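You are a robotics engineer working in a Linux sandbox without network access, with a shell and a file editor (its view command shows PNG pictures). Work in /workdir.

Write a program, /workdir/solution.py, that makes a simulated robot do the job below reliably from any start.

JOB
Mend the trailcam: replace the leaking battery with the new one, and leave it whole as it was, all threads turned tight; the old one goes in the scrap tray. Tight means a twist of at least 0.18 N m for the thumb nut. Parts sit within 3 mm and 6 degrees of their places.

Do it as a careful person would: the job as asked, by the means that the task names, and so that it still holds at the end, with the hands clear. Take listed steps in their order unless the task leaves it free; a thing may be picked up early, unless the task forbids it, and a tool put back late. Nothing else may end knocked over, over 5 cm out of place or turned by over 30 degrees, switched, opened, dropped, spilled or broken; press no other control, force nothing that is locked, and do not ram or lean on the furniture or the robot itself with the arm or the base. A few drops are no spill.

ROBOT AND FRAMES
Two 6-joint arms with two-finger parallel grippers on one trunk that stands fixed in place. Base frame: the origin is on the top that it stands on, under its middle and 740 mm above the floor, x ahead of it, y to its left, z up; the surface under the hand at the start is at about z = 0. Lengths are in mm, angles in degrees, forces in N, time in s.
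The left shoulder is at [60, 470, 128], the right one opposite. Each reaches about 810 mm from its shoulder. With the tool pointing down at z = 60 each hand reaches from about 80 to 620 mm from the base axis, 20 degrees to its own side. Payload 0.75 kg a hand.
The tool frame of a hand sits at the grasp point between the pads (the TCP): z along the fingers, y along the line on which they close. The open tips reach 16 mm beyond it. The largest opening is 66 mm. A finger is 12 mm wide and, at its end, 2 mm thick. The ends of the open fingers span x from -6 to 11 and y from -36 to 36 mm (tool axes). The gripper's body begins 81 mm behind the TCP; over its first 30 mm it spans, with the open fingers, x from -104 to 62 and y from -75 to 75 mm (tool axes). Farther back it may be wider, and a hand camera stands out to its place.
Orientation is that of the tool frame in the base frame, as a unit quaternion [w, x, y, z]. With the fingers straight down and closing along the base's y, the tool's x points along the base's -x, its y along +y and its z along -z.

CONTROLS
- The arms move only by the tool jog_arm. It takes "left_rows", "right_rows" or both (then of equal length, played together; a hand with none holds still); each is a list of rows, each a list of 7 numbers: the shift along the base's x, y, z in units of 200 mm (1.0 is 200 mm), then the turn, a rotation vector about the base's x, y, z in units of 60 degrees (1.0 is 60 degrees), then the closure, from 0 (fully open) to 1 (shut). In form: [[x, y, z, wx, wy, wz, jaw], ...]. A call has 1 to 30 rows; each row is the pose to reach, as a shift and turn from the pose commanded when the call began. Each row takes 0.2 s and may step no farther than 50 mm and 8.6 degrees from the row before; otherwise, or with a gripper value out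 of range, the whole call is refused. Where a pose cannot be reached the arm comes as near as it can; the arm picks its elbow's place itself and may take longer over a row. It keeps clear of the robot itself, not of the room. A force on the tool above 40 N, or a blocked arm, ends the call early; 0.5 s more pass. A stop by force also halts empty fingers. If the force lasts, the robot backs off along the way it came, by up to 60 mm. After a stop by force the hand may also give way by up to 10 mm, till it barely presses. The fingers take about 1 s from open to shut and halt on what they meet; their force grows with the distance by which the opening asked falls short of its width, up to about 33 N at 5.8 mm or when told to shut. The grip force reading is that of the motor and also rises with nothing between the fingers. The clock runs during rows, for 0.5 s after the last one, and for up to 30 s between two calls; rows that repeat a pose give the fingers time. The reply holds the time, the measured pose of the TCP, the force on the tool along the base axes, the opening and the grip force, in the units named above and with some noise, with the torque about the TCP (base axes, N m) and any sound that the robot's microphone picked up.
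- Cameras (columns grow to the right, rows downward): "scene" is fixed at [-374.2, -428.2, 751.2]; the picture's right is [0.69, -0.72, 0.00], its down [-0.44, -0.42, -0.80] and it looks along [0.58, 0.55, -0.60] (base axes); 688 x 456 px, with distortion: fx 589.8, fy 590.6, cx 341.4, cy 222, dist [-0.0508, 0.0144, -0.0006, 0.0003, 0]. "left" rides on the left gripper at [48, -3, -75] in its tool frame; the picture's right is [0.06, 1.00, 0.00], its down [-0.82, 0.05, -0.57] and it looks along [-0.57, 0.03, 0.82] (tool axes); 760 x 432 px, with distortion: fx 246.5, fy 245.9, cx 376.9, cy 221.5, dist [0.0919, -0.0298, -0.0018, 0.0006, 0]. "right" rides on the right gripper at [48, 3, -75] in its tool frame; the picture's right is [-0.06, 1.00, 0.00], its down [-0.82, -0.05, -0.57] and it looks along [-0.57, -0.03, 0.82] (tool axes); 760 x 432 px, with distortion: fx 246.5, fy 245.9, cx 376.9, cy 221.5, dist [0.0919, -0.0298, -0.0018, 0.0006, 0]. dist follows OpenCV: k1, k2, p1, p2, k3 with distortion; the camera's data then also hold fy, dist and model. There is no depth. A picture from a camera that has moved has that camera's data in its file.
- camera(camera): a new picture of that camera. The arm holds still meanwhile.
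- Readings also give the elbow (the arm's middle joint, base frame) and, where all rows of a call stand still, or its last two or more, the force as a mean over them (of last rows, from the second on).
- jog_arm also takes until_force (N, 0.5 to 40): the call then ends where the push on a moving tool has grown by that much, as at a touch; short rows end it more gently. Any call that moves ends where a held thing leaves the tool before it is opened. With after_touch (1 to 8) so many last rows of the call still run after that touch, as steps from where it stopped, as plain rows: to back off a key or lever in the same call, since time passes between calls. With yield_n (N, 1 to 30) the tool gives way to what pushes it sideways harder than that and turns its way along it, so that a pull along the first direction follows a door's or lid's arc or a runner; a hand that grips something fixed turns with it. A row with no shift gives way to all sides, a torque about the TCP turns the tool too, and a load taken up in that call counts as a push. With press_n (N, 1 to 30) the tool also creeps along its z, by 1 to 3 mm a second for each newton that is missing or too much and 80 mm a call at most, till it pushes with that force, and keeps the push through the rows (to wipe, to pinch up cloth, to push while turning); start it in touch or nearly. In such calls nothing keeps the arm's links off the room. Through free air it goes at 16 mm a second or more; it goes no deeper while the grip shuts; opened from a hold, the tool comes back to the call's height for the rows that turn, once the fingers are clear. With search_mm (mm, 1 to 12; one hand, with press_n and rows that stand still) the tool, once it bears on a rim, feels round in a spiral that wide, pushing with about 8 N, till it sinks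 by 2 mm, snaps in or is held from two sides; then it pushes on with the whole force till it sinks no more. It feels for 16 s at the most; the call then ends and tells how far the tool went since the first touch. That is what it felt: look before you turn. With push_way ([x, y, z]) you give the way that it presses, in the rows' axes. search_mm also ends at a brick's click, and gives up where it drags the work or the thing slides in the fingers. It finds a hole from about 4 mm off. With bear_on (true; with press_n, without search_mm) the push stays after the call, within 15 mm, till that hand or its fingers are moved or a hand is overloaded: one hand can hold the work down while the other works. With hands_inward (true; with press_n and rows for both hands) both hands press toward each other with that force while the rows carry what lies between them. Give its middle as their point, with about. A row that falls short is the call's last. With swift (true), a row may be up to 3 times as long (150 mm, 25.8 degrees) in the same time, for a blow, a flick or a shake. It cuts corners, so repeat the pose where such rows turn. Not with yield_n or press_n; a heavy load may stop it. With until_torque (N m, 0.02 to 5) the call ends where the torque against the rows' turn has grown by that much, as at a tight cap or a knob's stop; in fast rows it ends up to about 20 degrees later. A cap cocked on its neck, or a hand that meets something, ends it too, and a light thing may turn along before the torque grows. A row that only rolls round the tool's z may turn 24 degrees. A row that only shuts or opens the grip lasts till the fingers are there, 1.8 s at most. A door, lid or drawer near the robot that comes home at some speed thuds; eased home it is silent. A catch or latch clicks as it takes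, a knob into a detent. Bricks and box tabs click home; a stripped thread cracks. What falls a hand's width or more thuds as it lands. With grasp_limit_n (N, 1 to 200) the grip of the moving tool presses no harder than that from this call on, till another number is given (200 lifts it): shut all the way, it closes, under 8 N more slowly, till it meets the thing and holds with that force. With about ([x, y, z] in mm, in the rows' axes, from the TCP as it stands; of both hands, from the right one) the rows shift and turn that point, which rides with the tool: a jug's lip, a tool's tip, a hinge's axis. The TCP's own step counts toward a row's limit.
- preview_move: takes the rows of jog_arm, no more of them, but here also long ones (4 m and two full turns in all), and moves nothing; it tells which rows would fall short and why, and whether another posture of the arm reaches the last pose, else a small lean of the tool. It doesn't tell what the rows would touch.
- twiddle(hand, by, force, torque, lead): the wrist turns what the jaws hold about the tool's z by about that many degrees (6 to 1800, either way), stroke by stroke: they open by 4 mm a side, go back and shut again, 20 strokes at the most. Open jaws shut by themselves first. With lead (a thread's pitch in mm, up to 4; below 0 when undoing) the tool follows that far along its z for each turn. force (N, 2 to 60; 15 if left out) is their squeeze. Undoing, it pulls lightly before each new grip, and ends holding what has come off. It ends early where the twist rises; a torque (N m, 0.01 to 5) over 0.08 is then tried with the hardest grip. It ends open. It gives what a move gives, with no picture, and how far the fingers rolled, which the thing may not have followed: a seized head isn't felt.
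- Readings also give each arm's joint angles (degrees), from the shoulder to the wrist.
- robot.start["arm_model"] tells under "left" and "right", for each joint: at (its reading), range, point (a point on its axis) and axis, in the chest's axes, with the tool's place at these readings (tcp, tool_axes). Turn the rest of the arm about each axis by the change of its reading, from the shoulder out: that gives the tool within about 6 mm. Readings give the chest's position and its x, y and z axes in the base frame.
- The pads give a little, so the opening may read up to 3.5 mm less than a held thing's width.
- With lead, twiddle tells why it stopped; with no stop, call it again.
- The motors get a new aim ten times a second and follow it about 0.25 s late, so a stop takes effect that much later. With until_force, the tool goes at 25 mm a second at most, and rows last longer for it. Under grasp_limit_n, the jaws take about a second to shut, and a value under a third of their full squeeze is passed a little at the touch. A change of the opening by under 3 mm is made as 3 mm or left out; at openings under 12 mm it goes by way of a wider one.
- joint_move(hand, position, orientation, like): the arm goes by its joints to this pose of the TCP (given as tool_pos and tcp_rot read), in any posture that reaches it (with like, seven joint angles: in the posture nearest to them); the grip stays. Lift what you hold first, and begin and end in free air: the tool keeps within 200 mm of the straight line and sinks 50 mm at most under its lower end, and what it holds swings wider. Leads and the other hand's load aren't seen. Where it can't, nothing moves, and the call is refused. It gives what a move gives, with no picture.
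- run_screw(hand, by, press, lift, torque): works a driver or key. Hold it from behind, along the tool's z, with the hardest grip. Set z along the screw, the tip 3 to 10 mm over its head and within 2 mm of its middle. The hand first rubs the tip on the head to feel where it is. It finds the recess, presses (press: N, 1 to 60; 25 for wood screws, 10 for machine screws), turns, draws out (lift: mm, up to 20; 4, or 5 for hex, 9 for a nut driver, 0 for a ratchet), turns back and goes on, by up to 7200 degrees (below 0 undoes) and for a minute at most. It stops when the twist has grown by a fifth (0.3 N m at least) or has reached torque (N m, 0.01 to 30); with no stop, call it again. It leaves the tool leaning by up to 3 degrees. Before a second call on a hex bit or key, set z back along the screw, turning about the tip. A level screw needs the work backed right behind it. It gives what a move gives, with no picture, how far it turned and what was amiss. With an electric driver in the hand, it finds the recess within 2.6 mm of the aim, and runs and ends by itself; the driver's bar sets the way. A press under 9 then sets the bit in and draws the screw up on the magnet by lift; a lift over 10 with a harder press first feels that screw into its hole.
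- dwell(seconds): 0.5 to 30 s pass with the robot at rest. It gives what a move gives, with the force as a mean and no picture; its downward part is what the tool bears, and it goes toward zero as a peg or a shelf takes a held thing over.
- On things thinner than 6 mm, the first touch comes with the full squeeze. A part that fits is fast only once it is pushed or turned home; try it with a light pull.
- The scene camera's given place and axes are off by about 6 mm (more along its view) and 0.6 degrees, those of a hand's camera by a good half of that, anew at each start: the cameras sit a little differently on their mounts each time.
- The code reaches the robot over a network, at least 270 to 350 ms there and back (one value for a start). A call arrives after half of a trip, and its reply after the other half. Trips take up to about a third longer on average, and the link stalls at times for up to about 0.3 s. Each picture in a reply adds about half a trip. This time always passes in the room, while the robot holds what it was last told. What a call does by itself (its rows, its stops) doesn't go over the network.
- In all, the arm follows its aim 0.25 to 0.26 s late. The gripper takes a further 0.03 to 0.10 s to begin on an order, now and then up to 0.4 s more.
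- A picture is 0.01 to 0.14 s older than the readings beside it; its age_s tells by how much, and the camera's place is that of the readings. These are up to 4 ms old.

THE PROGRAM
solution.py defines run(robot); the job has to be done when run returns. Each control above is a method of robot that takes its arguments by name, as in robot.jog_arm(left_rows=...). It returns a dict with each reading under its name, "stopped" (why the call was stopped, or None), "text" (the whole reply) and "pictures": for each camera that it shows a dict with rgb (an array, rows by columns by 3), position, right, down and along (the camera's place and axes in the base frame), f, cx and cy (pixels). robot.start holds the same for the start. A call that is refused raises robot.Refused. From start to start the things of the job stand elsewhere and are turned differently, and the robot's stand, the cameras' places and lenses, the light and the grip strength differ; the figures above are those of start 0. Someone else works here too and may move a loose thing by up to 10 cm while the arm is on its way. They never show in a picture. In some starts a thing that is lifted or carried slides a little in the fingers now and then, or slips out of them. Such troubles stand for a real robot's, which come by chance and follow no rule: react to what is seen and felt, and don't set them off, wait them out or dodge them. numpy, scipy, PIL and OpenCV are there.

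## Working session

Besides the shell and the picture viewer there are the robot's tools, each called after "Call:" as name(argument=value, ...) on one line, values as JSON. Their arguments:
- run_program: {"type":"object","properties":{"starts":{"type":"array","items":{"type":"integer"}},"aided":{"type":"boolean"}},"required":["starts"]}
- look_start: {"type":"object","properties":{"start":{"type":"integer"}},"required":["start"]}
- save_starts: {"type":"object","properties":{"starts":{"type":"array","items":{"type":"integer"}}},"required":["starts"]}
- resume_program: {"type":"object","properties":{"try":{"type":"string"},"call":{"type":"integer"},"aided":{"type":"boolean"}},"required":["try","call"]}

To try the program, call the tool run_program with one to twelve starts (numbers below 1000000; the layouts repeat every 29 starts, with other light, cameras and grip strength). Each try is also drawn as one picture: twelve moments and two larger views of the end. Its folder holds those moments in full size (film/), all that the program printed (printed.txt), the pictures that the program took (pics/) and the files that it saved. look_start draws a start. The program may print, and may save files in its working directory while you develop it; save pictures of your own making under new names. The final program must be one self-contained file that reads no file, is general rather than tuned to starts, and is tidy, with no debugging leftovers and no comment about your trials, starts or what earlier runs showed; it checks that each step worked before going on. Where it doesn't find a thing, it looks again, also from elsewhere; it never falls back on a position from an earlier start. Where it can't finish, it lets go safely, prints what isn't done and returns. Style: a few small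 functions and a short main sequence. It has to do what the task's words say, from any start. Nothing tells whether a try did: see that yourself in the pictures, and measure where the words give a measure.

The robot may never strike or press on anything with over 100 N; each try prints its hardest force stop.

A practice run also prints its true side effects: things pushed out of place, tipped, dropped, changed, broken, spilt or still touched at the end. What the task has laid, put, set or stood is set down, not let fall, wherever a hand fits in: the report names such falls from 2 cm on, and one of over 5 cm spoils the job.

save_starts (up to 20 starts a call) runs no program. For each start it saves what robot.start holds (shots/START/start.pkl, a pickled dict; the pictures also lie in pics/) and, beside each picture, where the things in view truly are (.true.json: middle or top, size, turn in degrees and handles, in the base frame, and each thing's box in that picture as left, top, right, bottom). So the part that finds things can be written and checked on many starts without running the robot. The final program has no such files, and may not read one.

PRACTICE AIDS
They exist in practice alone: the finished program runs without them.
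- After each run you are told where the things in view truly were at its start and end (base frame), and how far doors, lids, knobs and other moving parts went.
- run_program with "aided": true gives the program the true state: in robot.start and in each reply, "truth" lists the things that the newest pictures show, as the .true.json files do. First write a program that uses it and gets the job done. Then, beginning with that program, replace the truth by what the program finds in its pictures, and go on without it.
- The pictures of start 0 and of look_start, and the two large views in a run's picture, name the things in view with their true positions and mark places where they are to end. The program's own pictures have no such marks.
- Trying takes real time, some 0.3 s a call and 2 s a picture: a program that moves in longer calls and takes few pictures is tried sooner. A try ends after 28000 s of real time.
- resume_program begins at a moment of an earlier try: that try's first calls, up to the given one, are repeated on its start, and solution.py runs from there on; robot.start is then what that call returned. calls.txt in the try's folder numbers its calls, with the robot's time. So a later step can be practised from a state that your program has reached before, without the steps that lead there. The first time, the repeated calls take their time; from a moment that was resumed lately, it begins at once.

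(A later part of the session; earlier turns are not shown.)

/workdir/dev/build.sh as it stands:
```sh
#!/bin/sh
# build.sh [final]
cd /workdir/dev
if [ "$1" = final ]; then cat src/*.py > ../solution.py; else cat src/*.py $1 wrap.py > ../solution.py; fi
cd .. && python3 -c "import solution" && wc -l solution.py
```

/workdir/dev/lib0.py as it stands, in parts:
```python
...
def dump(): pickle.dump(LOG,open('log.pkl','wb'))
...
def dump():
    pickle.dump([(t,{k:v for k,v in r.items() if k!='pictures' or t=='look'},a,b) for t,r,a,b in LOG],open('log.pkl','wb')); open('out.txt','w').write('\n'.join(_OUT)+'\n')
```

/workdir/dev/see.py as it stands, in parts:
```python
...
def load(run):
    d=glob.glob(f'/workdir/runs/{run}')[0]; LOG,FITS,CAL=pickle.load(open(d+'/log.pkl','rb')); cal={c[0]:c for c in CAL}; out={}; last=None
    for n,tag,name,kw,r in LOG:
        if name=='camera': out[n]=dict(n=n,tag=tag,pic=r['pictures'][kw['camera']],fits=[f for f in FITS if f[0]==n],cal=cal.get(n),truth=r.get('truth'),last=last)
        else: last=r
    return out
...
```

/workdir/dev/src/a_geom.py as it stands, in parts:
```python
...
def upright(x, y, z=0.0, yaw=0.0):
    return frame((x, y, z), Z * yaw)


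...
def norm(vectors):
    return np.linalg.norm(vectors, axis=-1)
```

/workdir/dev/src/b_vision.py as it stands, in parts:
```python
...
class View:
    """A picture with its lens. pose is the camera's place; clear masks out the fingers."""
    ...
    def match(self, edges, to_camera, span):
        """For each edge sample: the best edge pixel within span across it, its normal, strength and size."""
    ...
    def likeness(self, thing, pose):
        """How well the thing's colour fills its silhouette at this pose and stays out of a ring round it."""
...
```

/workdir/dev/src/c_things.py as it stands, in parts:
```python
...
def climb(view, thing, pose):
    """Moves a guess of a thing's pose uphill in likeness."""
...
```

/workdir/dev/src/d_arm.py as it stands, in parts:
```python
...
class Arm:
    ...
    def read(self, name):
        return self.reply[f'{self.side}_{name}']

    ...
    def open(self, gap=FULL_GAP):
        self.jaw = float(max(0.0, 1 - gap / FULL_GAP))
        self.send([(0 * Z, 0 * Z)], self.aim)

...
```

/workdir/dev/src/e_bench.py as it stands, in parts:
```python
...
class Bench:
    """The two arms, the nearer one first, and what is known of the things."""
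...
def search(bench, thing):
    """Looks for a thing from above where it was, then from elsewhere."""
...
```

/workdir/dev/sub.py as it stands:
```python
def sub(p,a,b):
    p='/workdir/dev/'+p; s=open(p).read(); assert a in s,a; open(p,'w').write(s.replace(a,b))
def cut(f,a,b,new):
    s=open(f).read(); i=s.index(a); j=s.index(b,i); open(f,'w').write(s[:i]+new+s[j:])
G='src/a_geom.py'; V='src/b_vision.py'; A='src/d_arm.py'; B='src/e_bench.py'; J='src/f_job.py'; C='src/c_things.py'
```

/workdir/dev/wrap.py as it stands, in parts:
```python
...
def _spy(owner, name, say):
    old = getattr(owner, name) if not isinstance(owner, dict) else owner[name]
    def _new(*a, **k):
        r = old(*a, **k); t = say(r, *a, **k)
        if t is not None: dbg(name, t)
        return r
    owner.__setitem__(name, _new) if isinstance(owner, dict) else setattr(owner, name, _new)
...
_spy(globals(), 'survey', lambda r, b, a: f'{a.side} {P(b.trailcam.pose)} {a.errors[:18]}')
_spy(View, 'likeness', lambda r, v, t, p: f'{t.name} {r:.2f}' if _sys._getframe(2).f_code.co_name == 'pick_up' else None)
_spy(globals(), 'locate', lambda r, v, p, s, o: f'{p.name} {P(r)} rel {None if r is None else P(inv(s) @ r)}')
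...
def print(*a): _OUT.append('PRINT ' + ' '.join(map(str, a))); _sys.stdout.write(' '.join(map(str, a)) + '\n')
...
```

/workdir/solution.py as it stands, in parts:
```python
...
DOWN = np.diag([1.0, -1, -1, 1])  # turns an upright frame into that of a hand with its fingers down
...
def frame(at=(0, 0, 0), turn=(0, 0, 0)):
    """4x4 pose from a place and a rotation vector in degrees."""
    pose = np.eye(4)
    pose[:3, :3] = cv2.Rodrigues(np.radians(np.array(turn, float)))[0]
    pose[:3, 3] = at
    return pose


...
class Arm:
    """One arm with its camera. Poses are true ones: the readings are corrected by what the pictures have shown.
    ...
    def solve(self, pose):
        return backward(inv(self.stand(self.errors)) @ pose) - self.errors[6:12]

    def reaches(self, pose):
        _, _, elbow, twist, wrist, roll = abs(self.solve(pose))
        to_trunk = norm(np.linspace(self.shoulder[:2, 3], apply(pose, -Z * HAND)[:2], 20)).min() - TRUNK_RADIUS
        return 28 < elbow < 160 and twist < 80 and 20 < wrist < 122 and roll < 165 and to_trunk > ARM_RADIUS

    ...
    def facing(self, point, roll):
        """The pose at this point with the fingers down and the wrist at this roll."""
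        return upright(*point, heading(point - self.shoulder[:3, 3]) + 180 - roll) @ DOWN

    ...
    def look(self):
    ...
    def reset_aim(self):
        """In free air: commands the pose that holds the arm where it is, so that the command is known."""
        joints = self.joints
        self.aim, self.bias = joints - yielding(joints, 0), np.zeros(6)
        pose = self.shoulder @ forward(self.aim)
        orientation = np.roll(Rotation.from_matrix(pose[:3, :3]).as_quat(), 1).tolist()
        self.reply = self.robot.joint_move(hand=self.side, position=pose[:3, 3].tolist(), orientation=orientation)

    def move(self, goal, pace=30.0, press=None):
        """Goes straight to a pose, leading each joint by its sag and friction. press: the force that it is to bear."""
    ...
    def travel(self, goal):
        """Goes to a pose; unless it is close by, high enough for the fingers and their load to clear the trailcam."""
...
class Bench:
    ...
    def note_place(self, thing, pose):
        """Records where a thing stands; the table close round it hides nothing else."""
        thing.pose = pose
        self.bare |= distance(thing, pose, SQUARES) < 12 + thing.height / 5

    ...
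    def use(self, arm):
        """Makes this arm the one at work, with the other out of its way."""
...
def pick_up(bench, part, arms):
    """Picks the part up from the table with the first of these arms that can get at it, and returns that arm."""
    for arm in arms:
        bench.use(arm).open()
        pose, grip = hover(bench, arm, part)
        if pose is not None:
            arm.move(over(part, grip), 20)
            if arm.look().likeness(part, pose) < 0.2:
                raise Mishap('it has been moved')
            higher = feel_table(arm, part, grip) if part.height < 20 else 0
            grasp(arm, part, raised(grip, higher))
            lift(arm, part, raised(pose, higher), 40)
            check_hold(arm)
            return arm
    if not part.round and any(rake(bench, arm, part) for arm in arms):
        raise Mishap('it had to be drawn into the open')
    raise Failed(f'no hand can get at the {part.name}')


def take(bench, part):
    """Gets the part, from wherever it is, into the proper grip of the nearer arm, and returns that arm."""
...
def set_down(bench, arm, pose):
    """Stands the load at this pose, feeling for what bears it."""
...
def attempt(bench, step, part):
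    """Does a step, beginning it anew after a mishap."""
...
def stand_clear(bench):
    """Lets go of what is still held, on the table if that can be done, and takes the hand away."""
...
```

```bash
cd /workdir; grep -n "rake" runs/044_start173/out.txt | head -1; awk '/rake/{f=1} f{print; n++} n>75{exit}' runs/044_start173/out.txt | cut -c1-200; python3 -c "
import cv2, numpy as np
ims=[cv2.imread(f'runs/042_start177/pics/{n}_left.png') for n in (480,485,543,711)]
cv2.imwrite('/tmp/c177.png', np.vstack([np.hstack(ims[:2]), np.hstack(ims[2:])]))"
```

```text
240:62 rake/use/withdraw/travel/move t=1046.8 r p=[175.7, -45.4, 323.0] j7=-141.9 F=[2.4, 9.1, 7.8] Tz=0.06 gap=65.9/0.1 
62 rake/use/withdraw/travel/move t=1046.8 r p=[175.7, -45.4, 323.0] j7=-141.9 F=[2.4, 9.1, 7.8] Tz=0.06 gap=65.9/0.1 
      # move to [178.2 -53.7 325. ] err [-0.3 -0.2  0.6] dq [-0.01 -0.05 -0.05  0.12  0.05 -0.01] press None
63 pick_up/rake/use/withdraw/move t=1051.3 r p=[229.4, -248.2, 322.7] j7=-52.6 F=[5.7, 8.7, 7.1] Tz=0.06 gap=65.9/0.1 
64 pick_up/rake/use/withdraw/move t=1055.8 r p=[272.4, -419.2, 321.9] j7=1.4 F=[2.7, 0.3, 4.6] Tz=-0.01 gap=65.9/0.0 
      # move to [ 270. -420.  325.] err [-0.1  0.4 -0.4] dq [ 0.1  -0.26  0.27  0.02 -0.39  0.14] press None
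65 fit/take/pick_up/rake/open t=1057.5 l p=[272.7, 423.6, 321.9] j7=-5.5 F=[-2.4, 0.4, -2.4] Tz=0.06 gap=33.8/0.0 
66 take/pick_up/rake/travel/move t=1062.8 l p=[257.8, 189.2, 210.2] j7=41.5 F=[5.0, -4.9, 2.4] Tz=-0.08 gap=33.8/0.0 
      # move to [256.  185.7 213.4] err [ 0.2 -0.1 -0.8] dq [-0.15  0.13 -0.08  0.31  0.02  0.06] press None
67 take/pick_up/rake/travel/move t=1065.5 l p=[255.8, 189.1, 41.7] j7=31.0 F=[-2.9, 3.4, -0.4] Tz=-0.03 gap=33.8/0.1 
      # move to [256.  185.7  43.9] err [ 0.5  0.1 -0.3] dq [ 0.06 -0.05  0.09 -0.02 -0.22  0.09] press None
68 take/pick_up/rake/settle/move t=1067.2 l p=[255.7, 188.4, 34.5] j7=30.6 F=[-2.8, 3.1, -1.3] Tz=0.09 gap=33.8/0.0 
      # move to [256.  185.7  35.9] err [ 0.5 -0.6  0.5] dq [ 0.02  0.11 -0.25 -0.06  0.21 -0.05] press None
      # settle bias [-0.    0.1  -0.16 -0.1   0.09 -0.08] slack [0.2  0.63 0.46 0.18 0.16 0.24]
69 take/pick_up/rake/lower/move t=1069.3 l p=[255.4, 189.4, 31.3] j7=30.4 F=[-2.6, 1.5, -2.9] Tz=0.04 gap=33.8/0.0 
      # move to [256.3 185.7  33.4] err [-0.2  0.4 -0.2] dq [-0.01  0.13 -0.1   0.09  0.23  0.08] press 0.0
70 take/pick_up/rake/lower/move t=1071.4 l p=[256.0, 188.3, 29.3] j7=30.3 F=[-0.5, -0.4, -0.9] Tz=0.02 gap=33.8/0.0 
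      # move to [256.3 185.7  30.1] err [ 0.5 -0.7  1. ] dq [-0.03 -0.03 -0.22  0.02  0.16 -0.07] press 0.0
71 take/pick_up/rake/lower/move t=1073.6 l p=[255.5, 189.3, 27.9] j7=30.2 F=[-3.6, 3.2, -0.1] Tz=0.02 gap=33.8/0.0 
      # move to [256.3 185.7  28.1] err [0.  0.3 1.6] dq [ 0.03 -0.25  0.03  0.04  0.15 -0.03] press 0.5
72 take/pick_up/rake/lower/move t=1075.7 l p=[256.0, 189.0, 25.3] j7=30.1 F=[1.0, -0.3, -1.7] Tz=0.06 gap=33.8/0.1 
      # move to [256.3 185.7  26.7] err [0.6 0.  0.4] dq [ 0.1  -0.08  0.02 -0.06 -0.05  0.02] press 1.9
73 take/pick_up/rake/lower/move t=1077.8 l p=[255.1, 188.4, 22.3] j7=29.9 F=[-1.1, 1.3, 0.2] Tz=-0.03 gap=33.8/0.2 
      # move to [256.3 185.7  24.1] err [-0.3 -0.6 -0. ] dq [-0.15  0.03 -0.07  0.08  0.01 -0.06] press 1.5
74 take/pick_up/rake/lower/move t=1080.0 l p=[256.1, 189.2, 20.1] j7=29.5 F=[1.1, -0.3, -1.0] Tz=0.06 gap=33.8/0.0 
      # move to [256.3 185.7  21.1] err [0.7 0.3 0.8] dq [ 0.13 -0.24  0.13 -0.03 -0.18  0.14] press 0.5
75 take/pick_up/rake/lower/move t=1082.1 l p=[254.8, 188.5, 17.4] j7=29.7 F=[0.1, 0.3, -0.2] Tz=-0.01 gap=33.8/0.1 
      # move to [256.3 185.7  18.9] err [-0.6 -0.4  0.3] dq [-0.12  0.   -0.06  0.01  0.1  -0.15] press 0.7
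76 take/pick_up/rake/lower/move t=1084.2 l p=[255.2, 188.4, 16.3] j7=29.6 F=[-2.2, 0.7, 1.0] Tz=-0.05 gap=33.8/0.1 
      # move to [256.3 185.7  16.2] err [-0.1 -0.5  1.9] dq [-0.08 -0.35  0.05  0.    0.   -0.15] press 0.1
77 take/pick_up/rake/lower/move t=1086.5 l p=[255.3, 188.3, 16.2] j7=29.5 F=[-4.4, 4.4, 2.1] Tz=0.15 gap=33.8/0.1 
      # move to [256.3 185.7  15.1] err [-0.  -0.6  2.9] dq [-0.08 -0.44 -0.03  0.02  0.16 -0.21] press 2.0
      # lower left -5.9
78 fit/take/pick_up/rake/move t=1088.2 l p=[256.3, 187.9, 18.0] j7=29.7 F=[3.6, -3.4, -0.9] Tz=-0.11 gap=33.8/0.1 
      # move to [256.3 185.1  20. ] err [ 1.  -0.4 -0.2] dq [ 0.01  0.21 -0.31  0.11  0.17 -0.07] press 0
79 fit/take/pick_up/rake/move t=1092.5 l p=[297.2, 186.9, 19.5] j7=28.3 F=[-1.4, 0.9, -0.1] Tz=0.13 gap=33.8/0.2 
      T ('contact bar', '[307.0, 185.0, 6.0]', -89.0, 0)
      # move to [297.3 185.4  19.8] err [ 1.  -1.3  1.8] dq [-0.11 -0.08 -0.37  0.13  0.17 -0.19] press 0
80 fit/take/pick_up/rake/move t=1095.1 l p=[298.1, 186.5, 59.5] j7=30.4 F=[4.4, -3.1, -0.7] Tz=-0.06 gap=33.8/0.2 
      # move to [298.3 184.1  61.6] err [ 0.4 -0.5  0.1] dq [ 0.01  0.11 -0.19 -0.07  0.1  -0.01] press 0
PRINT fit contact bar: it had to be drawn into the open
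81 recover/open t=1096.2 l p=[298.2, 186.4, 59.5] j7=30.4 F=[5.3, -3.3, -1.9] Tz=-0.07 gap=38.9/0.0 
82 recover/move t=1100.7 l p=[299.3, 186.2, 120.1] j7=33.7 F=[-0.1, 1.5, -1.7] Tz=0.0 gap=38.9/0.1 
      # move to [298.8 183.4 121.7] err [ 0.3 -0.3  0.8] dq [-0.07  0.08 -0.29  0.11  0.25 -0.21] press 0
83 recover/reset_aim t=1101.8 l p=[299.4, 186.2, 120.1] j7=33.7 F=[2.7, -3.3, -0.7] Tz=0.0 gap=38.9/0.0 
84 fit/take/pick_up/open t=1103.3 l p=[299.5, 186.3, 120.2] j7=33.7 F=[4.0, -2.9, -0.4] Tz=-0.05 gap=65.9/0.0 
85 take/pick_up/hover/travel/move t=1105.6 l p=[302.6, 186.1, 210.5] j7=39.2 F=[9.0, -6.3, 3.2] Tz=-0.12 gap=65.9/0.0 
      # move to [299.3 183.2 213.4] err [ 2.  -0.2 -0.3] dq [ 0.09  0.29 -0.41  0.16  0.06 -0.08] press None
86 take/pick_up/hover/travel/move t=1108.9 l p=[302.0, 199.7, 211.4] j7=-9.9 F=[10.2, -9.7, 3.6] Tz=-0.04 gap=65.9/0.1 
87 take/pick_up/hover/travel/move t=1112.2 l p=[302.8, 210.3, 210.4] j7=-47.0 F=[-1.1, 1.3, -3.3] Tz=0.0 gap=65.9/0.0 
      # move to [301.6 206.5 213.4] err [-0.9  0.6 -0.4] dq [-0.08 -0.15  0.26  0.06 -0.05  0.02] press None
88 take/pick_up/hover/travel/move t=1114.3 l p=[302.4, 209.6, 122.3] j7=-47.0 F=[0.3, -1.2, -0.9] Tz=0.09 gap=65.9/0.1 
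      # move to [301.6 206.5 124. ] err [-0.4  0.1  0.9] dq [ 0.03 -0.16  0.01 -0.11  0.08  0.  ] press None
89 fit/take/pick_up/hover/look PICTURE left
      # sightings contact bar 0.93 [309. 184.] 91; 0.92 [308. 184.] 90; 0.53 [ 531. -367.] 168
      # best_sighting contact bar red 0.92 [308.6 184.3   0. ] yaw 91.0 z [0. 0. 1.]
      # spot contact bar True [308.6 184.3   0. ] yaw 91.0 z [0. 0. 1.]
      # fit share 0.78 n 198 x [ 0.51  0.7   0.16 -0.    0.06  0.05]
      # hover left contact bar [307.9 184.8   0.2] yaw 91.1 z [0. 0. 1.] grip [307.9 184.8  24.2] yaw 91.1 z [ 0.  0. -1.]
90 fit/take/pick_up/move t=1117.6 l p=[307.4, 188.4, 35.1] j7=-45.0 F=[-1.1, 1.8, -1.9] Tz=0.05 gap=65.9/0.0 
      # move to [307.9 184.8  38.1] err [-0.5  1.1 -0.4] dq [ 0.   -0.15  0.32  0.11 -0.2  -0.33] press None
91 fit/take/pick_up/look PICTURE left
      # likeness contact bar 0.88
92 fit/take/pick_up/feel_table/open t=1119.8 l p=[307.0, 187.9, 35.3] j7=-45.2 F=[-2.2, 1.0, -2.0] Tz=-0.05 gap=33.8/0.1 
93 take/pick_up/feel_table/settle/move t=1121.5 l p=[306.7, 188.2, 34.0] j7=-45.5 F=[2.1, -1.5, -0.8] Tz=0.0 gap=33.8/0.1 
      # move to [307.9 184.8  38.1] err [-1.2  0.9 -1.5] dq [-0.04  0.1   0.19 -0.03  0.01  0.2 ] press None
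94 take/pick_up/feel_table/settle/move t=1123.2 l p=[306.9, 187.4, 35.3] j7=-45.4 F=[1.4, -2.7, -0.5] Tz=-0.04 gap=33.8/0.0 
      # move to [307.9 184.8  38.1] err [-1.   0.1 -0.2] dq [-0.03 -0.05  0.12 -0.16  0.01  0.11] press None
      # settle bias [ 0.02  0.04 -0.15 -0.07  0.03  0.02] slack [0.19 0.69 0.32 0.17 0.12 0.14]
95 fit/take/pick_up/feel_table/move t=1125.1 l p=[308.1, 187.0, 27.6] j7=-45.4 F=[-0.8, 1.7, -0.7] Tz=0.05 gap=33.8/0.0 
      # move to [307.9 184.8  29.2] err [ 0.3 -0.3  1. ] dq [ 0.01 -0.07 -0.13  0.    0.16  0.2 ] press None
96 take/pick_up/feel_table/lower/move t=1127.2 l p=[307.3, 186.9, 23.6] j7=-45.2 F=[2.8, -3.7, -2.0] Tz=-0.01 gap=33.8/0.0 
      # move to [307.9 184.8  27.2] err [-0.4 -0.4 -1. ] dq [-0.02  0.21 -0.09 -0.15  0.07 -0.23] press 0.0
97 take/pick_up/feel_table/lower/move t=1129.4 l p=[307.9, 187.3, 20.6] j7=-45.1 F=[-1.1, 1.8, -1.8] Tz=0.01 gap=33.8/0.1 
      # move to [307.9 184.8  23.2] err [0.2 0.1 0. ] dq [ 0.02 -0.01  0.01  0.01 -0.04 -0.13] press 0.0
98 take/pick_up/feel_table/lower/move t=1131.5 l p=[308.0, 187.1, 16.9] j7=-45.3 F=[2.4, -2.0, -1.5] Tz=0.03 gap=33.8/0.0 
      # move to [307.9 184.8  20.2] err [ 0.4 -0.1 -0.7] dq [ 0.02  0.11 -0.01  0.02 -0.14  0.01] press 0.0
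```

View /tmp/c177.png

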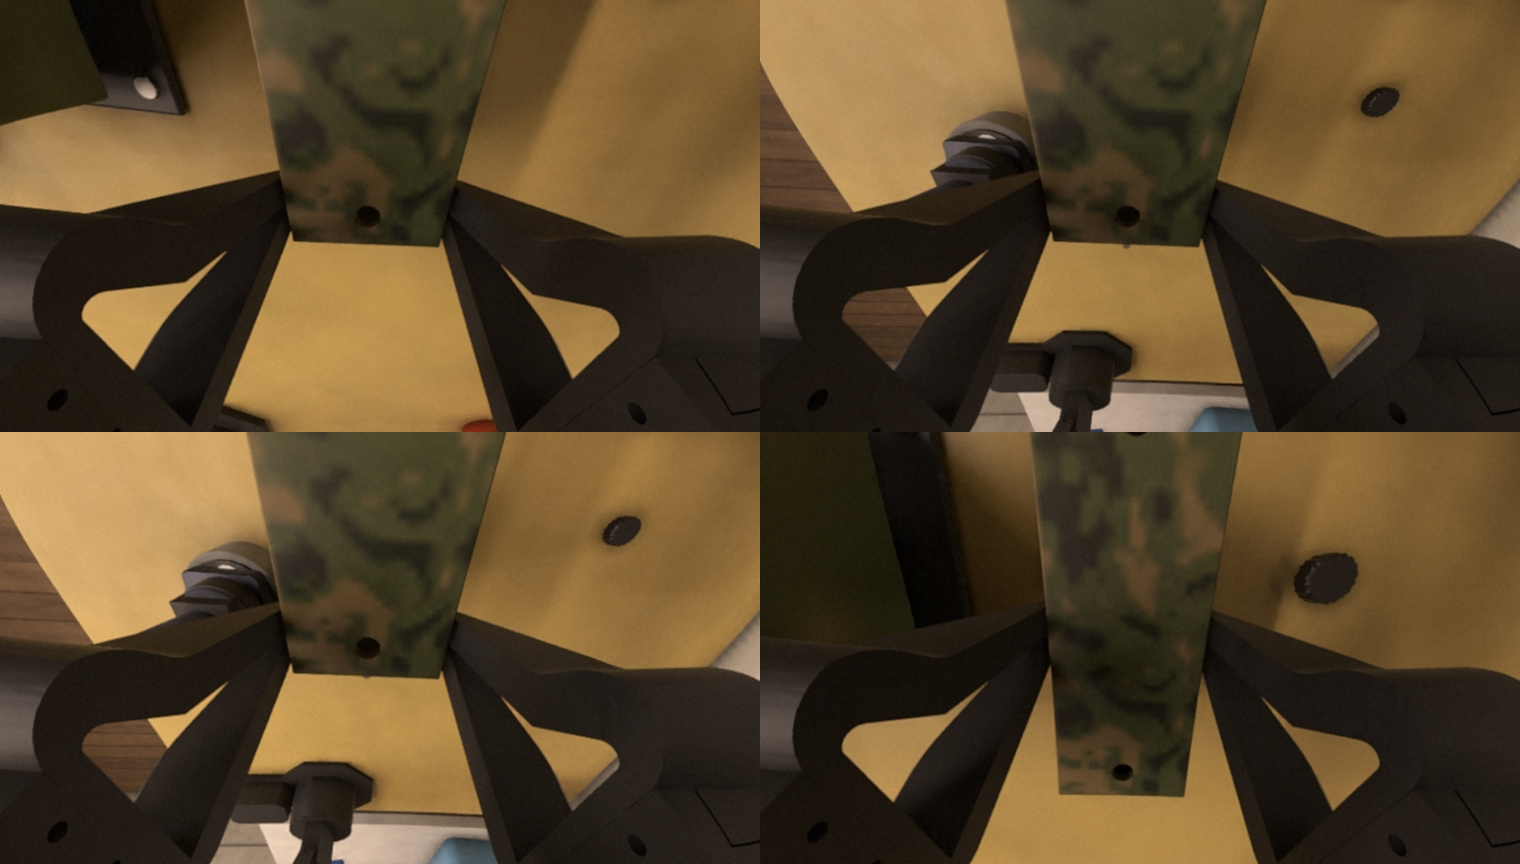

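```bash
cd /workdir; python3 -c "
import cv2, numpy as np, json
ims=[cv2.imread(f'runs/042_start177/pics/{n}_left.png') for n in (468,470,696,698)]
cv2.imwrite('/tmp/c177.png', np.vstack([np.hstack(ims[:2]), np.hstack(ims[2:])]))
for n in (468,470,480,485,543,677,690,692,696,698,706,711):
    j=json.load(open(f'runs/042_start177/pics/{n}_left.json')); print(n, np.round(j['position'],1), np.round(j['along'],3), np.round(j['right'],3))
print(j.keys())
"
```

```text
468 [275.5  52.  204.7] [ 0.077 -0.585 -0.807] [0.994 0.108 0.016]
470 [275.3  32.2 140.1] [ 0.083 -0.592 -0.802] [0.993 0.119 0.015]
480 [274.7  33.4 145.3] [ 0.077 -0.581 -0.81 ] [0.993 0.116 0.012]
485 [133.3 116.2 297.3] [ 0.059 -0.59  -0.806] [0.997 0.082 0.013]
543 [133.6 115.2 296.9] [ 0.057 -0.592 -0.804] [0.997 0.079 0.013]
677 [273.2 103.9 146.4] [ 0.07  -0.586 -0.807] [0.995 0.097 0.016]
690 [274.9 123.5 205.9] [ 0.071 -0.584 -0.809] [0.995 0.101 0.015]
692 [275.2 156.2 206.8] [ 0.07  -0.586 -0.808] [0.995 0.099 0.014]
696 [275.4 131.2 218.1] [ 0.076 -0.36  -0.93 ] [0.994 0.101 0.042]
698 [274.3 129.6 146.7] [ 0.063 -0.357 -0.932] [0.996 0.088 0.033]
706 [274.3 137.9 156. ] [ 0.065 -0.356 -0.932] [0.996 0.086 0.036]
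711 [274.5  79.2 157.6] [ 0.07 -0.36 -0.93] [0.995 0.09  0.04 ]
dict_keys(['position', 'right', 'down', 'along', 'f', 'cx', 'cy', 'fy', 'dist', 'model', 'age_s'])
```

View /tmp/c177.png

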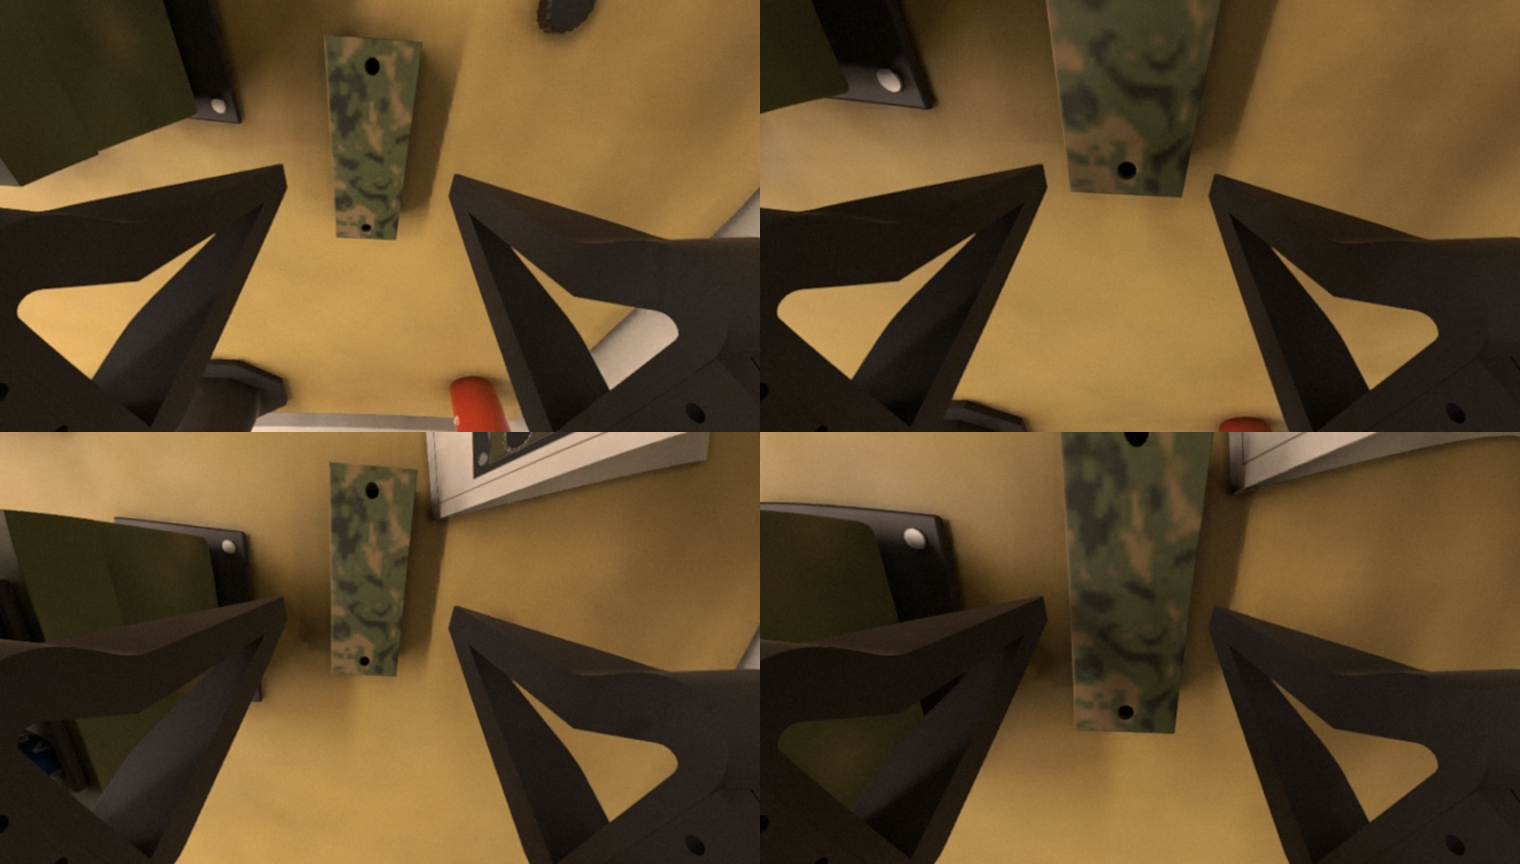

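```bash
cd /workdir; cat dev/t_look.py | head -50; cat dev/dat.py | head -40; grep -h "# likeness" runs/03[789]_*/out.txt runs/041_*/out.txt runs/043_*/out.txt | python3 -c "
import sys, collections, numpy as np
d=collections.defaultdict(list)
for l in sys.stdin:
    w=l.split(); d[' '.join(w[2:-1])].append(float(w[-1]))
for k,v in d.items(): print(k, len(v), np.sort(v)[:14], np.median(v))
"
```

```text
def recover(bench):
    arm = bench.arm; part = arm.load; arm.load = None; arm.open()
    arm.move(arm.drawn_in(raised(arm.pose, 40)), 8); arm.reset_aim()
    for roll in (140, 80, 25, -25, -80, -140):
        arm.travel(arm.drawn_in(arm.facing(apply(bench.trailcam.pose, Z * 245), roll) @ frame(X * 60, Y * 4 * np.sign(roll)))); arm.look()
    raise ValueError
import pickle
from lib0 import quat_R
np.set_printoptions(precision=3,suppress=True,linewidth=200)
def tool(d,side):
    T=np.eye(4); T[:3,:3]=quat_R(d[side+'_tcp_rot']); T[:3,3]=d[side+'_tool_pos']; return T
def looks(run,side):
    out=[]; last=None; hist=[]
    for tag,r,cp,cR in pickle.load(open(f'/workdir/runs/{run}/log.pkl','rb')):
        if tag!='look': last=r; hist.append(tool(r,side))
        elif side in r['pictures']:
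            v=View(r['pictures'][side]); v.raw=r['pictures'][side]['rgb']; v.read=tool(last,side); v.gap=last[side+'_finger_gap']; v.truth=r.get('truth'); v.side=side; v.hist=list(hist); v.reply=last; out.append(v)
    return out
from PIL import Image
def overlay(v,edges,T,s=2,crop=None,im=None,col=(0,255,255)):
    if im is None: im=cv2.resize(((np.clip(v.rgb,0,255)/255)**.7*255).astype(np.uint8),None,fx=s,fy=s,interpolation=cv2.INTER_CUBIC)
    for u in (v.pixels(apply(T,edges[:,0]))+.5)*s-.5:
        u=np.round(u).astype(int)
        if 0<=u[0]<im.shape[1] and 0<=u[1]<im.shape[0]: im[u[1]:u[1]+2,u[0]:u[0]+2]=col
    return im if crop is None else im[int(crop[1]*s):int(crop[3]*s),int(crop[0]*s):int(crop[2]*s)]
def sheet(ims,cols,name='a'):
    ims=list(ims)
    while len(ims)%cols: ims.append(ims[0]*0)
    Image.fromarray(np.vstack([np.hstack(ims[i:i+cols]) for i in range(0,len(ims),cols)])).save(f'/workdir/pics/{name}.png')
new battery 73 [-0.07  0.    0.    0.    0.75  0.78  0.79  0.79  0.8   0.81  0.81  0.82
  0.82  0.82] 0.85
contact bar 50 [0.   0.85 0.87 0.87 0.87 0.88 0.88 0.89 0.9  0.9  0.9  0.91 0.91 0.91] 0.93
cover 52 [-0.03  0.06  0.1   0.69  0.7   0.71  0.73  0.76  0.77  0.78  0.79  0.79
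  0.79  0.8 ] 0.835
thumb nut 104 [0.   0.   0.   0.8  0.81 0.82 0.82 0.83 0.83 0.83 0.83 0.83 0.83 0.83] 0.87
leaking battery 5 [0.9  0.92 0.92 0.94 0.94] 0.92
```

```bash
cd /workdir/dev; cat > t_moved.py <<'EOF'
import glob, pickle, re, collections
exec(''.join(open(f).read() for f in sorted(glob.glob('/workdir/dev/src/*.py'))))
np.set_printoptions(precision=2, suppress=True, linewidth=200)
class R: start = None
res = collections.defaultdict(list); data = []
for d in sorted(glob.glob('/workdir/runs/03[789]_*') + glob.glob('/workdir/runs/04[13]_*')):
    try: log, fits, cal = pickle.load(open(d + '/log.pkl', 'rb'))
    except Exception: continue
    cal = {c[0]: c for c in cal}
    lines = open(d + '/out.txt').read().split('\n'); hov = None
    for l in lines:
        m = re.search(r'# hover \w+ (.*?) \[(.*?)\] yaw (\S+)', l)
        if m: hov = m[1], upright(*map(float, m[2].split()), float(m[3]))
        m = re.match(r'(\d+) \S*pick_up/look', l)
        if m:
            n = int(m[1]); e = [e for e in log if e[0] == n][0]; c = cal[n]
            data.append((d[-12:], n, hov, e[4]['pictures'][c[1]], c[5], c[6]))
pickle.dump(data, open('/tmp/moved.pkl', 'wb')); print(len(data))
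EOF
python3 t_moved.py; cat > t_moved2.py <<'EOF'
import glob, pickle, re, collections
exec(''.join(open(f).read() for f in sorted(glob.glob('/workdir/dev/src/*.py'))))
np.set_printoptions(precision=2, suppress=True, linewidth=200)
class R: start = None
res = collections.defaultdict(list)
for run, n, (name, pose), pic, cam, clear in pickle.load(open('/tmp/moved.pkl', 'rb')):
    pic['rgb'] = cv2.imdecode(pic['rgb'], 1); v = View(pic); v.pose = cam; v.clear = np.unpackbits(clear).reshape(v.clear.shape)
    part = [p for p in Bench(R).parts if p.name == name][0]
    if name == 'leaking battery': continue
    if v.likeness(part, pose) < 0.2: continue
    for s in ((0, 0), (8, 0), (-8, 0), (15, 0), (-15, 0), (30, 0), (-30, 0), (60, 0), (-60, 0), (0, 6), (0, 12)):
        p = pose @ upright(*s); l = v.likeness(part, p); b, q = climb(v, part, p)
        res[name, s].append((l, b - l, norm((q - p)[:2, 3])))
for k, r in res.items():
    r = np.array(r); print(k, len(r), 'like', np.percentile(r[:, 0], [0, 50, 100]), 'gain', np.percentile(r[:, 1], [0, 50, 100]), 'shift', np.percentile(r[:, 2], [0, 10, 50, 90, 100]))
EOF
python3 t_moved2.py
```

```text
284
('new battery', (0, 0)) 69 like [0.75 0.85 0.95] gain [0.   0.02 0.12] shift [0.  0.  1.  1.6 2. ]
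('new battery', (8, 0)) 69 like [0.15 0.38 0.45] gain [0.11 0.5  0.65] shift [ 8.   8.   9.  10.  22.2]
('new battery', (-8, 0)) 69 like [0.24 0.35 0.45] gain [0.43 0.53 0.65] shift [6.   6.4  7.   8.   8.06]
('new battery', (15, 0)) 69 like [-0.03  0.09  0.21] gain [0.12 0.78 0.95] shift [14.5  15.   16.   16.22 17.5 ]
('new battery', (-15, 0)) 69 like [0.02 0.06 0.11] gain [0.77 0.82 0.91] shift [12.5  13.8  14.   15.   15.51]
('new battery', (30, 0)) 69 like [-0.16  0.02  0.25] gain [0.   0.83 0.95] shift [ 3.   16.   30.5  32.   37.64]
('new battery', (-30, 0)) 69 like [-0.12 -0.04  0.24] gain [0.27 0.92 1.01] shift [ 7.76 28.   29.   30.   30.02]
('new battery', (60, 0)) 69 like [-0.95  0.    0.  ] gain [0.   0.   0.95] shift [ 0.  0.  0. 16. 16.]
('new battery', (-60, 0)) 69 like [-0.28  0.    0.4 ] gain [0.   0.   0.79] shift [ 0.   0.   0.  16.  45.5]
('new battery', (0, 6)) 69 like [0.37 0.43 0.51] gain [0.36 0.45 0.53] shift [5.02 6.   6.08 6.32 7.07]
('new battery', (0, 12)) 69 like [0.09 0.13 0.18] gain [0.69 0.75 0.83] shift [11.01 12.   12.04 12.17 13.04]
('contact bar', (0, 0)) 49 like [0.84 0.93 0.96] gain [0.   0.   0.08] shift [0.   0.   1.46 2.6  7.  ]
('contact bar', (8, 0)) 49 like [0.74 0.87 0.92] gain [0.03 0.06 0.2 ] shift [ 8.    8.    9.06 10.6  15.  ]
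('contact bar', (-8, 0)) 49 like [0.75 0.88 0.94] gain [0.02 0.05 0.17] shift [1.   5.4  7.   8.   8.14]
('contact bar', (15, 0)) 49 like [0.59 0.73 0.88] gain [0.04 0.21 0.35] shift [14.5 15.5 16.  18.  22. ]
('contact bar', (-15, 0)) 49 like [0.75 0.83 0.86] gain [0.06 0.11 0.18] shift [ 8.   12.   14.   14.52 15.5 ]
('contact bar', (30, 0)) 49 like [0.39 0.48 0.6 ] gain [0.34 0.46 0.56] shift [30.   30.   31.02 32.6  37.  ]
('contact bar', (-30, 0)) 49 like [0.69 0.77 0.79] gain [0.11 0.17 0.24] shift [20.02 27.   29.   30.   30.04]
('contact bar', (60, 0)) 49 like [0.01 0.11 0.22] gain [0.72 0.84 0.93] shift [59.5  60.5  61.5  61.5  61.51]
('contact bar', (-60, 0)) 49 like [0.52 0.59 0.62] gain [0.27 0.34 0.4 ] shift [50.  50.4 59.  59.  60. ]
('contact bar', (0, 6)) 49 like [0.14 0.21 0.32] gain [0.57 0.7  0.79] shift [ 4.87  5.27  6.12  7.44 11.28]
('contact bar', (0, 12)) 49 like [-0.16 -0.1  -0.02] gain [0.02 0.1  0.16] shift [16.   16.   16.   16.   28.84]
('cover', (0, 0)) 49 like [0.69 0.84 0.89] gain [0.   0.02 0.11] shift [0. 0. 2. 4. 7.]
('cover', (8, 0)) 49 like [0.52 0.67 0.8 ] gain [0.04 0.19 0.3 ] shift [ 6.    7.06  9.06 12.   15.  ]
('cover', (-8, 0)) 49 like [0.67 0.83 0.88] gain [0.   0.02 0.13] shift [ 1.    4.    7.    9.   10.11]
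('cover', (15, 0)) 49 like [0.4  0.53 0.69] gain [0.03 0.34 0.45] shift [12.5  14.42 16.5  19.   22.  ]
('cover', (-15, 0)) 49 like [0.5  0.69 0.83] gain [0.02 0.17 0.28] shift [ 8.   11.   13.53 16.   17.56]
('cover', (30, 0)) 49 like [0.18 0.3  0.71] gain [0.01 0.56 0.69] shift [ 2.   29.01 31.02 34.   37.  ]
('cover', (-30, 0)) 49 like [0.3  0.58 0.73] gain [0.   0.28 0.51] shift [ 1.   26.   28.   31.   32.04]
('cover', (60, 0)) 49 like [-0.2  -0.08  0.53] gain [0.19 0.94 1.03] shift [28.   59.01 61.5  61.5  61.51]
('cover', (-60, 0)) 49 like [-0.06  0.48  0.51] gain [0.09 0.21 0.87] shift [15.5  17.46 43.5  60.5  61.51]
('cover', (0, 6)) 49 like [0.21 0.38 0.45] gain [0.27 0.47 0.54] shift [ 5.52  5.94  6.91  8.17 10.37]
('cover', (0, 12)) 49 like [0.18 0.28 0.33] gain [0.44 0.58 0.63] shift [11.07 11.72 12.93 14.1  15.69]
('thumb nut', (0, 0)) 101 like [0.8  0.87 0.95] gain [0.   0.   0.04] shift [0.  0.  0.  1.5 2. ]
('thumb nut', (8, 0)) 101 like [0.3  0.38 0.42] gain [0.44 0.51 0.61] shift [ 7.   8.   8.   9.5 10. ]
('thumb nut', (-8, 0)) 101 like [0.34 0.38 0.46] gain [0.39 0.5  0.56] shift [6.  6.5 8.  8.  9. ]
('thumb nut', (15, 0)) 101 like [0.01 0.04 0.08] gain [0.8  0.83 0.91] shift [14.   14.5  15.5  16.03 17.03]
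('thumb nut', (-15, 0)) 101 like [0.04 0.07 0.13] gain [0.73 0.81 0.85] shift [13.  14.  14.5 15.5 16. ]
('thumb nut', (30, 0)) 101 like [-0.15 -0.03 -0.01] gain [0.01 0.03 0.78] shift [16.   16.   16.   16.   24.01]
('thumb nut', (-30, 0)) 101 like [-0.1  -0.06 -0.04] gain [0.87 0.93 1.04] shift [28.  28.5 30.  30.  31. ]
('thumb nut', (60, 0)) 101 like [-0.1  0.   0. ] gain [0.  0.  0.1] shift [ 0.  0.  0.  0. 16.]
('thumb nut', (-60, 0)) 101 like [-0.12  0.    0.02] gain [0.   0.   0.82] shift [ 0.  0.  0.  0. 16.]
('thumb nut', (0, 6)) 101 like [0.45 0.51 0.56] gain [0.28 0.37 0.46] shift [5.   6.   6.   6.18 7.16]
('thumb nut', (0, 12)) 101 like [0.13 0.17 0.22] gain [0.64 0.71 0.79] shift [11.   12.   12.   12.09 13.09]
```

```bash
cd /workdir/dev; cat > e_tmp.py <<'EOF'
from sub import *
sub(J, '''            if arm.look().likeness(part, pose) < 0.2:
''', '''            likeness, seen = climb(arm.look(), part, pose)
            if likeness < 0.5 or norm((seen - pose)[:2, 3]) > 12:
''')
EOF
python3 e_tmp.py
python3 - <<'EOF'
s = open('wrap.py').read()
old = [l for l in s.split('\n') if l.startswith("_spy(View, 'likeness'")][0]
s = s.replace(old, "_spy(globals(), 'climb', lambda r, v, t, p: f'{t.name} {r[0]:.2f} shift {norm((r[1] - p)[:2, 3]):.1f}' if _sys._getframe(2).f_code.co_name == 'pick_up' else None)")
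open('wrap.py', 'w').write(s)
EOF
cat > x_rake.py <<'EOF'


def run(robot):
    bench = Bench(robot)
    for arm in bench.arms:
        arm.reset_aim()
    bench.note_place(bench.trailcam, upright(190, 120, 0, 90))
    bench.note_place(bench.tray, upright(138, 279, 0, -62))
    for p, pose in ((bench.nuts[0], upright(251, 328)), (bench.nuts[1], upright(344, 133)), (bench.cover, upright(266, 472, 0, 91)),
                    (bench.cells[1], upright(136, 281, 4))):
        p.rise = None
        bench.note_place(p, pose)
    bench.new_cell.rise = 0
    bench.camouflage = np.zeros(39 * 23)
    bench.use(bench.arms[0])
    arm = take(bench, bench.nuts[1]); set_down(bench, arm, arm.facing((330, 300, 0), 0) @ DOWN)
    arm = take(bench, bench.cover)
    set_down(bench, arm, upright(300, 125, 0, 90))
    arm.open(34)
    start = upright(342, 125, 47, 180) @ DOWN @ frame(Z * 10, Y * 15) @ frame(-Z * 12)
    print(arm.solve(start), start[:3, 2])
    arm.travel(start)
    arm.move(frame(-X * 42) @ start, 3, 0)
    arm.move(frame((0, 0, 40)) @ start, 6, 0)
    attempt(bench, fit, bench.cover)
    stand_clear(bench)
EOF
./build.sh x_rake.py; cd ..; python3 -c "
from solution import *
class R: start=None
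a=Arm(R,'left'); s=upright(342, 125, 47, 180) @ DOWN @ frame(Z * 10, Y * 15) @ frame(-Z * 12); print(s, a.solve(s), a.reaches(s))"
```

```text
1532 solution.py
[[ -0.97   0.    -0.26 345.11]
 [  0.     1.     0.   125.  ]
 [  0.26   0.    -0.97  48.59]
 [  0.     0.     0.     1.  ]] [-45.69  30.76  81.55 -10.89  78.5  -42.5 ] True
```

Call:
resume_program(try="044_start173", call=559, aided=true)

```text
start 173: the program ran to its end; ended at 1397 s after 88 calls; force stops 0; side effects: cam cover is still touched; picture: runs/045_start173/film.png
truly, at the start (base frame, mm): new battery middle [165.0, -163.0, 25.0], turned -155.0 degrees; top cover middle [190.0, 120.0, 145.0], turned -90.0 degrees; thumb nut middle [190.0, 176.0, 174.0], turned -90.0 degrees; thumb nut middle [190.0, 64.0, 174.0], turned -90.0 degrees; cam scrap top [138.0, 281.0, 4.0], turned -62.0 degrees; leaflet middle [488.0, 403.0, 133.0], turned -81.0 degrees; scrap tray middle [138.0, 281.0, 13.0], turned -62.0 degrees; mug middle [548.0, -393.0, 48.0], turned -60.0 degrees
truly, at the end (base frame, mm): battery middle [190.0, 150.0, 122.0], turned -90.0 degrees; battery middle [190.0, 90.0, 122.0], turned -90.0 degrees; new battery middle [190.0, 120.0, 122.0], turned 152.0 degrees; contact bar middle [191.0, 120.0, 153.0], turned -90.0 degrees; top cover middle [300.0, 123.0, 20.0], turned -90.0 degrees; thumb nut middle [251.0, 328.0, 9.0], turned 18.0 degrees; leaking battery middle [136.0, 281.0, 29.0], turned -122.0 degrees; cam scrap top [138.0, 279.0, 4.0], turned -62.0 degrees; scrap tray middle [138.0, 279.0, 13.0], turned -62.0 degrees; leaflet middle [488.0, 403.0, 133.0], turned -81.0 degrees; mug middle [548.0, -393.0, 48.0], turned -60.0 degrees
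Traceback (most recent call last):
  File "solution.py", line 1519, in run
    try: _run(_Robot(robot))
         ~~~~^^^^^^^^^^^^^^^
  File "solution.py", line 1434, in run
    set_down(bench, arm, upright(300, 125, 0, 90))
    ~~~~~~~~^^^^^^^^^^^^^^^^^^^^^^^^^^^^^^^^^^^^^^
  File "solution.py", line 1135, in set_down
    raise Mishap('something was in the way')
<run_path>.Mishap: something was in the way
```

```bash
cd /workdir; tail -62 runs/045_start173/out.txt | head -54 | cut -c1-190; ls runs/045_start173/film runs/045_start173/pics | grep png | tr '\n' ' '
```

```text
      # spot cover True [267.3 471.8   0. ] yaw 92.0 z [0. 0. 1.]
      # fit share 0.67 n 252 x [ 1.02  0.89  0.47 -0.    0.23 -0.57]
      # camouflage n 897 as is 1.00 reversed -0.23
      # hover left cover [266.4 472.7   0.5] yaw 91.4 z [0. 0. 1.] grip [266.4 472.7  35.5] yaw 91.4 z [ 0.  0. -1.]
73 take/pick_up/move t=1364.0 l p=[265.1, 473.3, 62.0] j7=-94.3 F=[5.2, 1.5, -1.3] Tz=0.05 gap=65.9/0.1 
      # move to [266.4 472.7  65.9] err [-0.7  0.1 -0.2] dq [ 0.14 -0.14  0.16 -0.16 -0.03 -0.11] press None
74 take/pick_up/look PICTURE left
      # climb cover 0.87 shift 2.0
75 take/pick_up/grasp/open t=1365.7 l p=[265.3, 473.3, 62.0] j7=-94.3 F=[3.3, 0.3, -0.7] Tz=0.05 gap=65.9/0.0 
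76 take/pick_up/grasp/settle/move t=1367.4 l p=[266.5, 473.1, 61.9] j7=-94.5 F=[-0.9, 0.3, -3.0] Tz=0.02 gap=65.9/0.1 
      # move to [266.4 472.7  65.9] err [ 0.7 -0.2 -0.3] dq [-0.01  0.33 -0.22 -0.05  0.11  0.01] press None
      # settle bias [-0.14  0.01 -0.17  0.01  0.01 -0.08] slack [0.14 0.54 0.48 0.08 0.2  0.19]
77 take/pick_up/grasp/move t=1370.0 l p=[265.3, 472.1, 30.7] j7=-94.1 F=[1.0, 0.7, -5.3] Tz=0.01 gap=65.9/0.1 
      # move to [266.5 472.7  35.5] err [-0.3 -0.6 -1.1] dq [-0.14  0.29  0.01 -0.04 -0.06 -0.25] press None
78 take/pick_up/grasp/settle/move t=1371.7 l p=[266.2, 472.4, 32.1] j7=-94.4 F=[1.1, -0.2, -2.1] Tz=-0.1 gap=65.9/0.1 
      # move to [266.4 472.7  35.5] err [ 0.6 -0.3  0.3] dq [-0.19 -0.07 -0.03  0.15 -0.09 -0.26] press None
      # settle bias [-0.08 -0.06 -0.17  0.01  0.05  0.  ] slack [0.17 0.47 0.49 0.08 0.17 0.24]
79 take/pick_up/grasp/close_on/shut t=1373.6 l p=[266.3, 472.6, 32.2] j7=-94.2 F=[-1.0, 1.4, -1.0] Tz=0.07 gap=50.8/32.7 
80 take/pick_up/lift/move t=1377.3 l p=[266.6, 473.7, 72.7] j7=-94.3 F=[-2.1, 0.2, 1.5] Tz=0.08 gap=50.8/32.6 
      T ('top cover', '[266.0, 472.0, 61.0]', -88.0, 0)
      # move to [267.1 472.6  75.9] err [-0.   0.4  0.5] dq [ 0.15 -0.26  0.09 -0.05 -0.09  0.08] press 0
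81 take/pick_up/check_hold/look PICTURE left
      T ('top cover', '[266.0, 472.0, 61.0]', -89.0, 0)
      # fit share 0.91 n 156 x [-1.63 -0.81  1.94 -0.23 -0.67  0.14]
      # fit share 0.71 n 154 x [ 0.   -0.82  1.91 -0.07 -0.71  0.14]
      # fit share 0.50 n 155 x [ 1.59  0.64 -2.24 -0.1  -2.16 -0.36]
      # check_hold cover [-1.19 -0.14  1.49] [-0.05 -0.56  0.17]
82 set_down/travel/move t=1380.9 l p=[265.4, 476.4, 226.2] j7=-94.9 F=[-5.0, 0.7, -4.6] Tz=-0.01 gap=51.1/32.8 
      T ('top cover', '[266.0, 475.0, 193.0]', -89.0, 1)
      # move to [267.1 473.  230. ] err [-2.5  0.9 -0.1] dq [ 0.1  -0.61  0.44  0.16 -0.01  0.38] press None
83 set_down/travel/move t=1386.0 l p=[302.2, 130.1, 229.3] j7=-40.6 F=[-2.8, 3.3, -3.0] Tz=0.01 gap=51.1/33.4 
      T ('top cover', '[300.0, 127.0, 197.0]', -90.0, 1)
      # move to [299.9 126.5 230. ] err [0.  0.5 1.8] dq [ 0.08 -0.19 -0.06 -0.08  0.07  0.12] press None
84 set_down/travel/move t=1389.1 l p=[299.9, 128.1, 73.0] j7=-40.8 F=[-4.2, 5.8, -3.2] Tz=-0.03 gap=51.1/32.9 
      T ('top cover', '[298.0, 125.0, 41.0]', -90.0, 1)
      # move to [299.9 126.5  73.5] err [-1.1 -0.9  1.9] dq [-0.2  -0.24 -0.04  0.02  0.09  0.05] press None
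85 set_down/check_hold/look PICTURE left
      # fit share 0.01 n 158 x [-0.   -0.03 -0.32 -0.    0.06 -0.02]
      # fit share 0.01 n 158 x [-0.   -0.03 -0.33 -0.    0.06 -0.02]
      # fit share 0.37 n 168 x [  0.08  -1.47 -14.39  -0.03  -0.49   0.2 ]
      # check_hold cover [-1.19 -0.14  1.49] [-0.05 -0.56  0.17]
86 set_down/move t=1392.1 l p=[301.3, 126.7, 52.0] j7=-40.6 F=[-5.7, 9.9, 8.0] Tz=0.04 gap=51.1/33.0 
      T ('top cover', '[300.0, 124.0, 20.0]', -90.0, 0)
      # move to [299.9 126.5  45.5] err [ 0.6 -2.2  9. ] dq [-0.13 -1.09 -0.21  0.06  0.19 -0.23] press None
87 set_down/lower/move t=1394.2 l p=[302.1, 126.3, 52.0] j7=-40.6 F=[0.3, -0.8, 4.0] Tz=0.04 gap=51.1/32.9 
      T ('top cover', '[300.0, 123.0, 20.0]', -90.0, 0)
      # move to [299.9 126.5  51.5] err [ 1.3 -2.6  3. ] dq [-0.16 -0.14 -0.41  0.24 -0.07 -0.24] press 0.0
88 set_down/lower/move t=1396.4 l p=[302.1, 126.3, 52.0] j7=-40.6 F=[-1.2, 0.6, 5.3] Tz=0.07 gap=51.1/32.3 
      # move to [299.9 126.5  51.5] err [ 1.3 -2.6  3. ] dq [-0.16 -0.21 -0.31  0.26 -0.22 -0.18] press 3.4
      # lower left 21.0
PRINT Traceback (most recent call last):
  File "solution.py", line 1519, in run
    try: _run(_Robot(robot))
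         ~~~~^^^^^^^^^^^^^^^
00_909s.png 01_958s.png 02_1010s.png 03_1010s.png 04_1066s.png 05_1123s.png 06_1182s.png 07_1249s.png 08_1315s.png 09_1315s.png 10_1386s.png 11_1397s.png 624_left.png 628_left.png 630_left.png 632_left.png 634_left.png 636_left.png 637_left.png 640_left.png 642_left.png 644_left.png 646_left.png 648_left.png 650_left.png 655_left.png 657_left.png 675_left.png 679_left.png 694_left.png 696_left.png 703_left.png 708_left.png 
```

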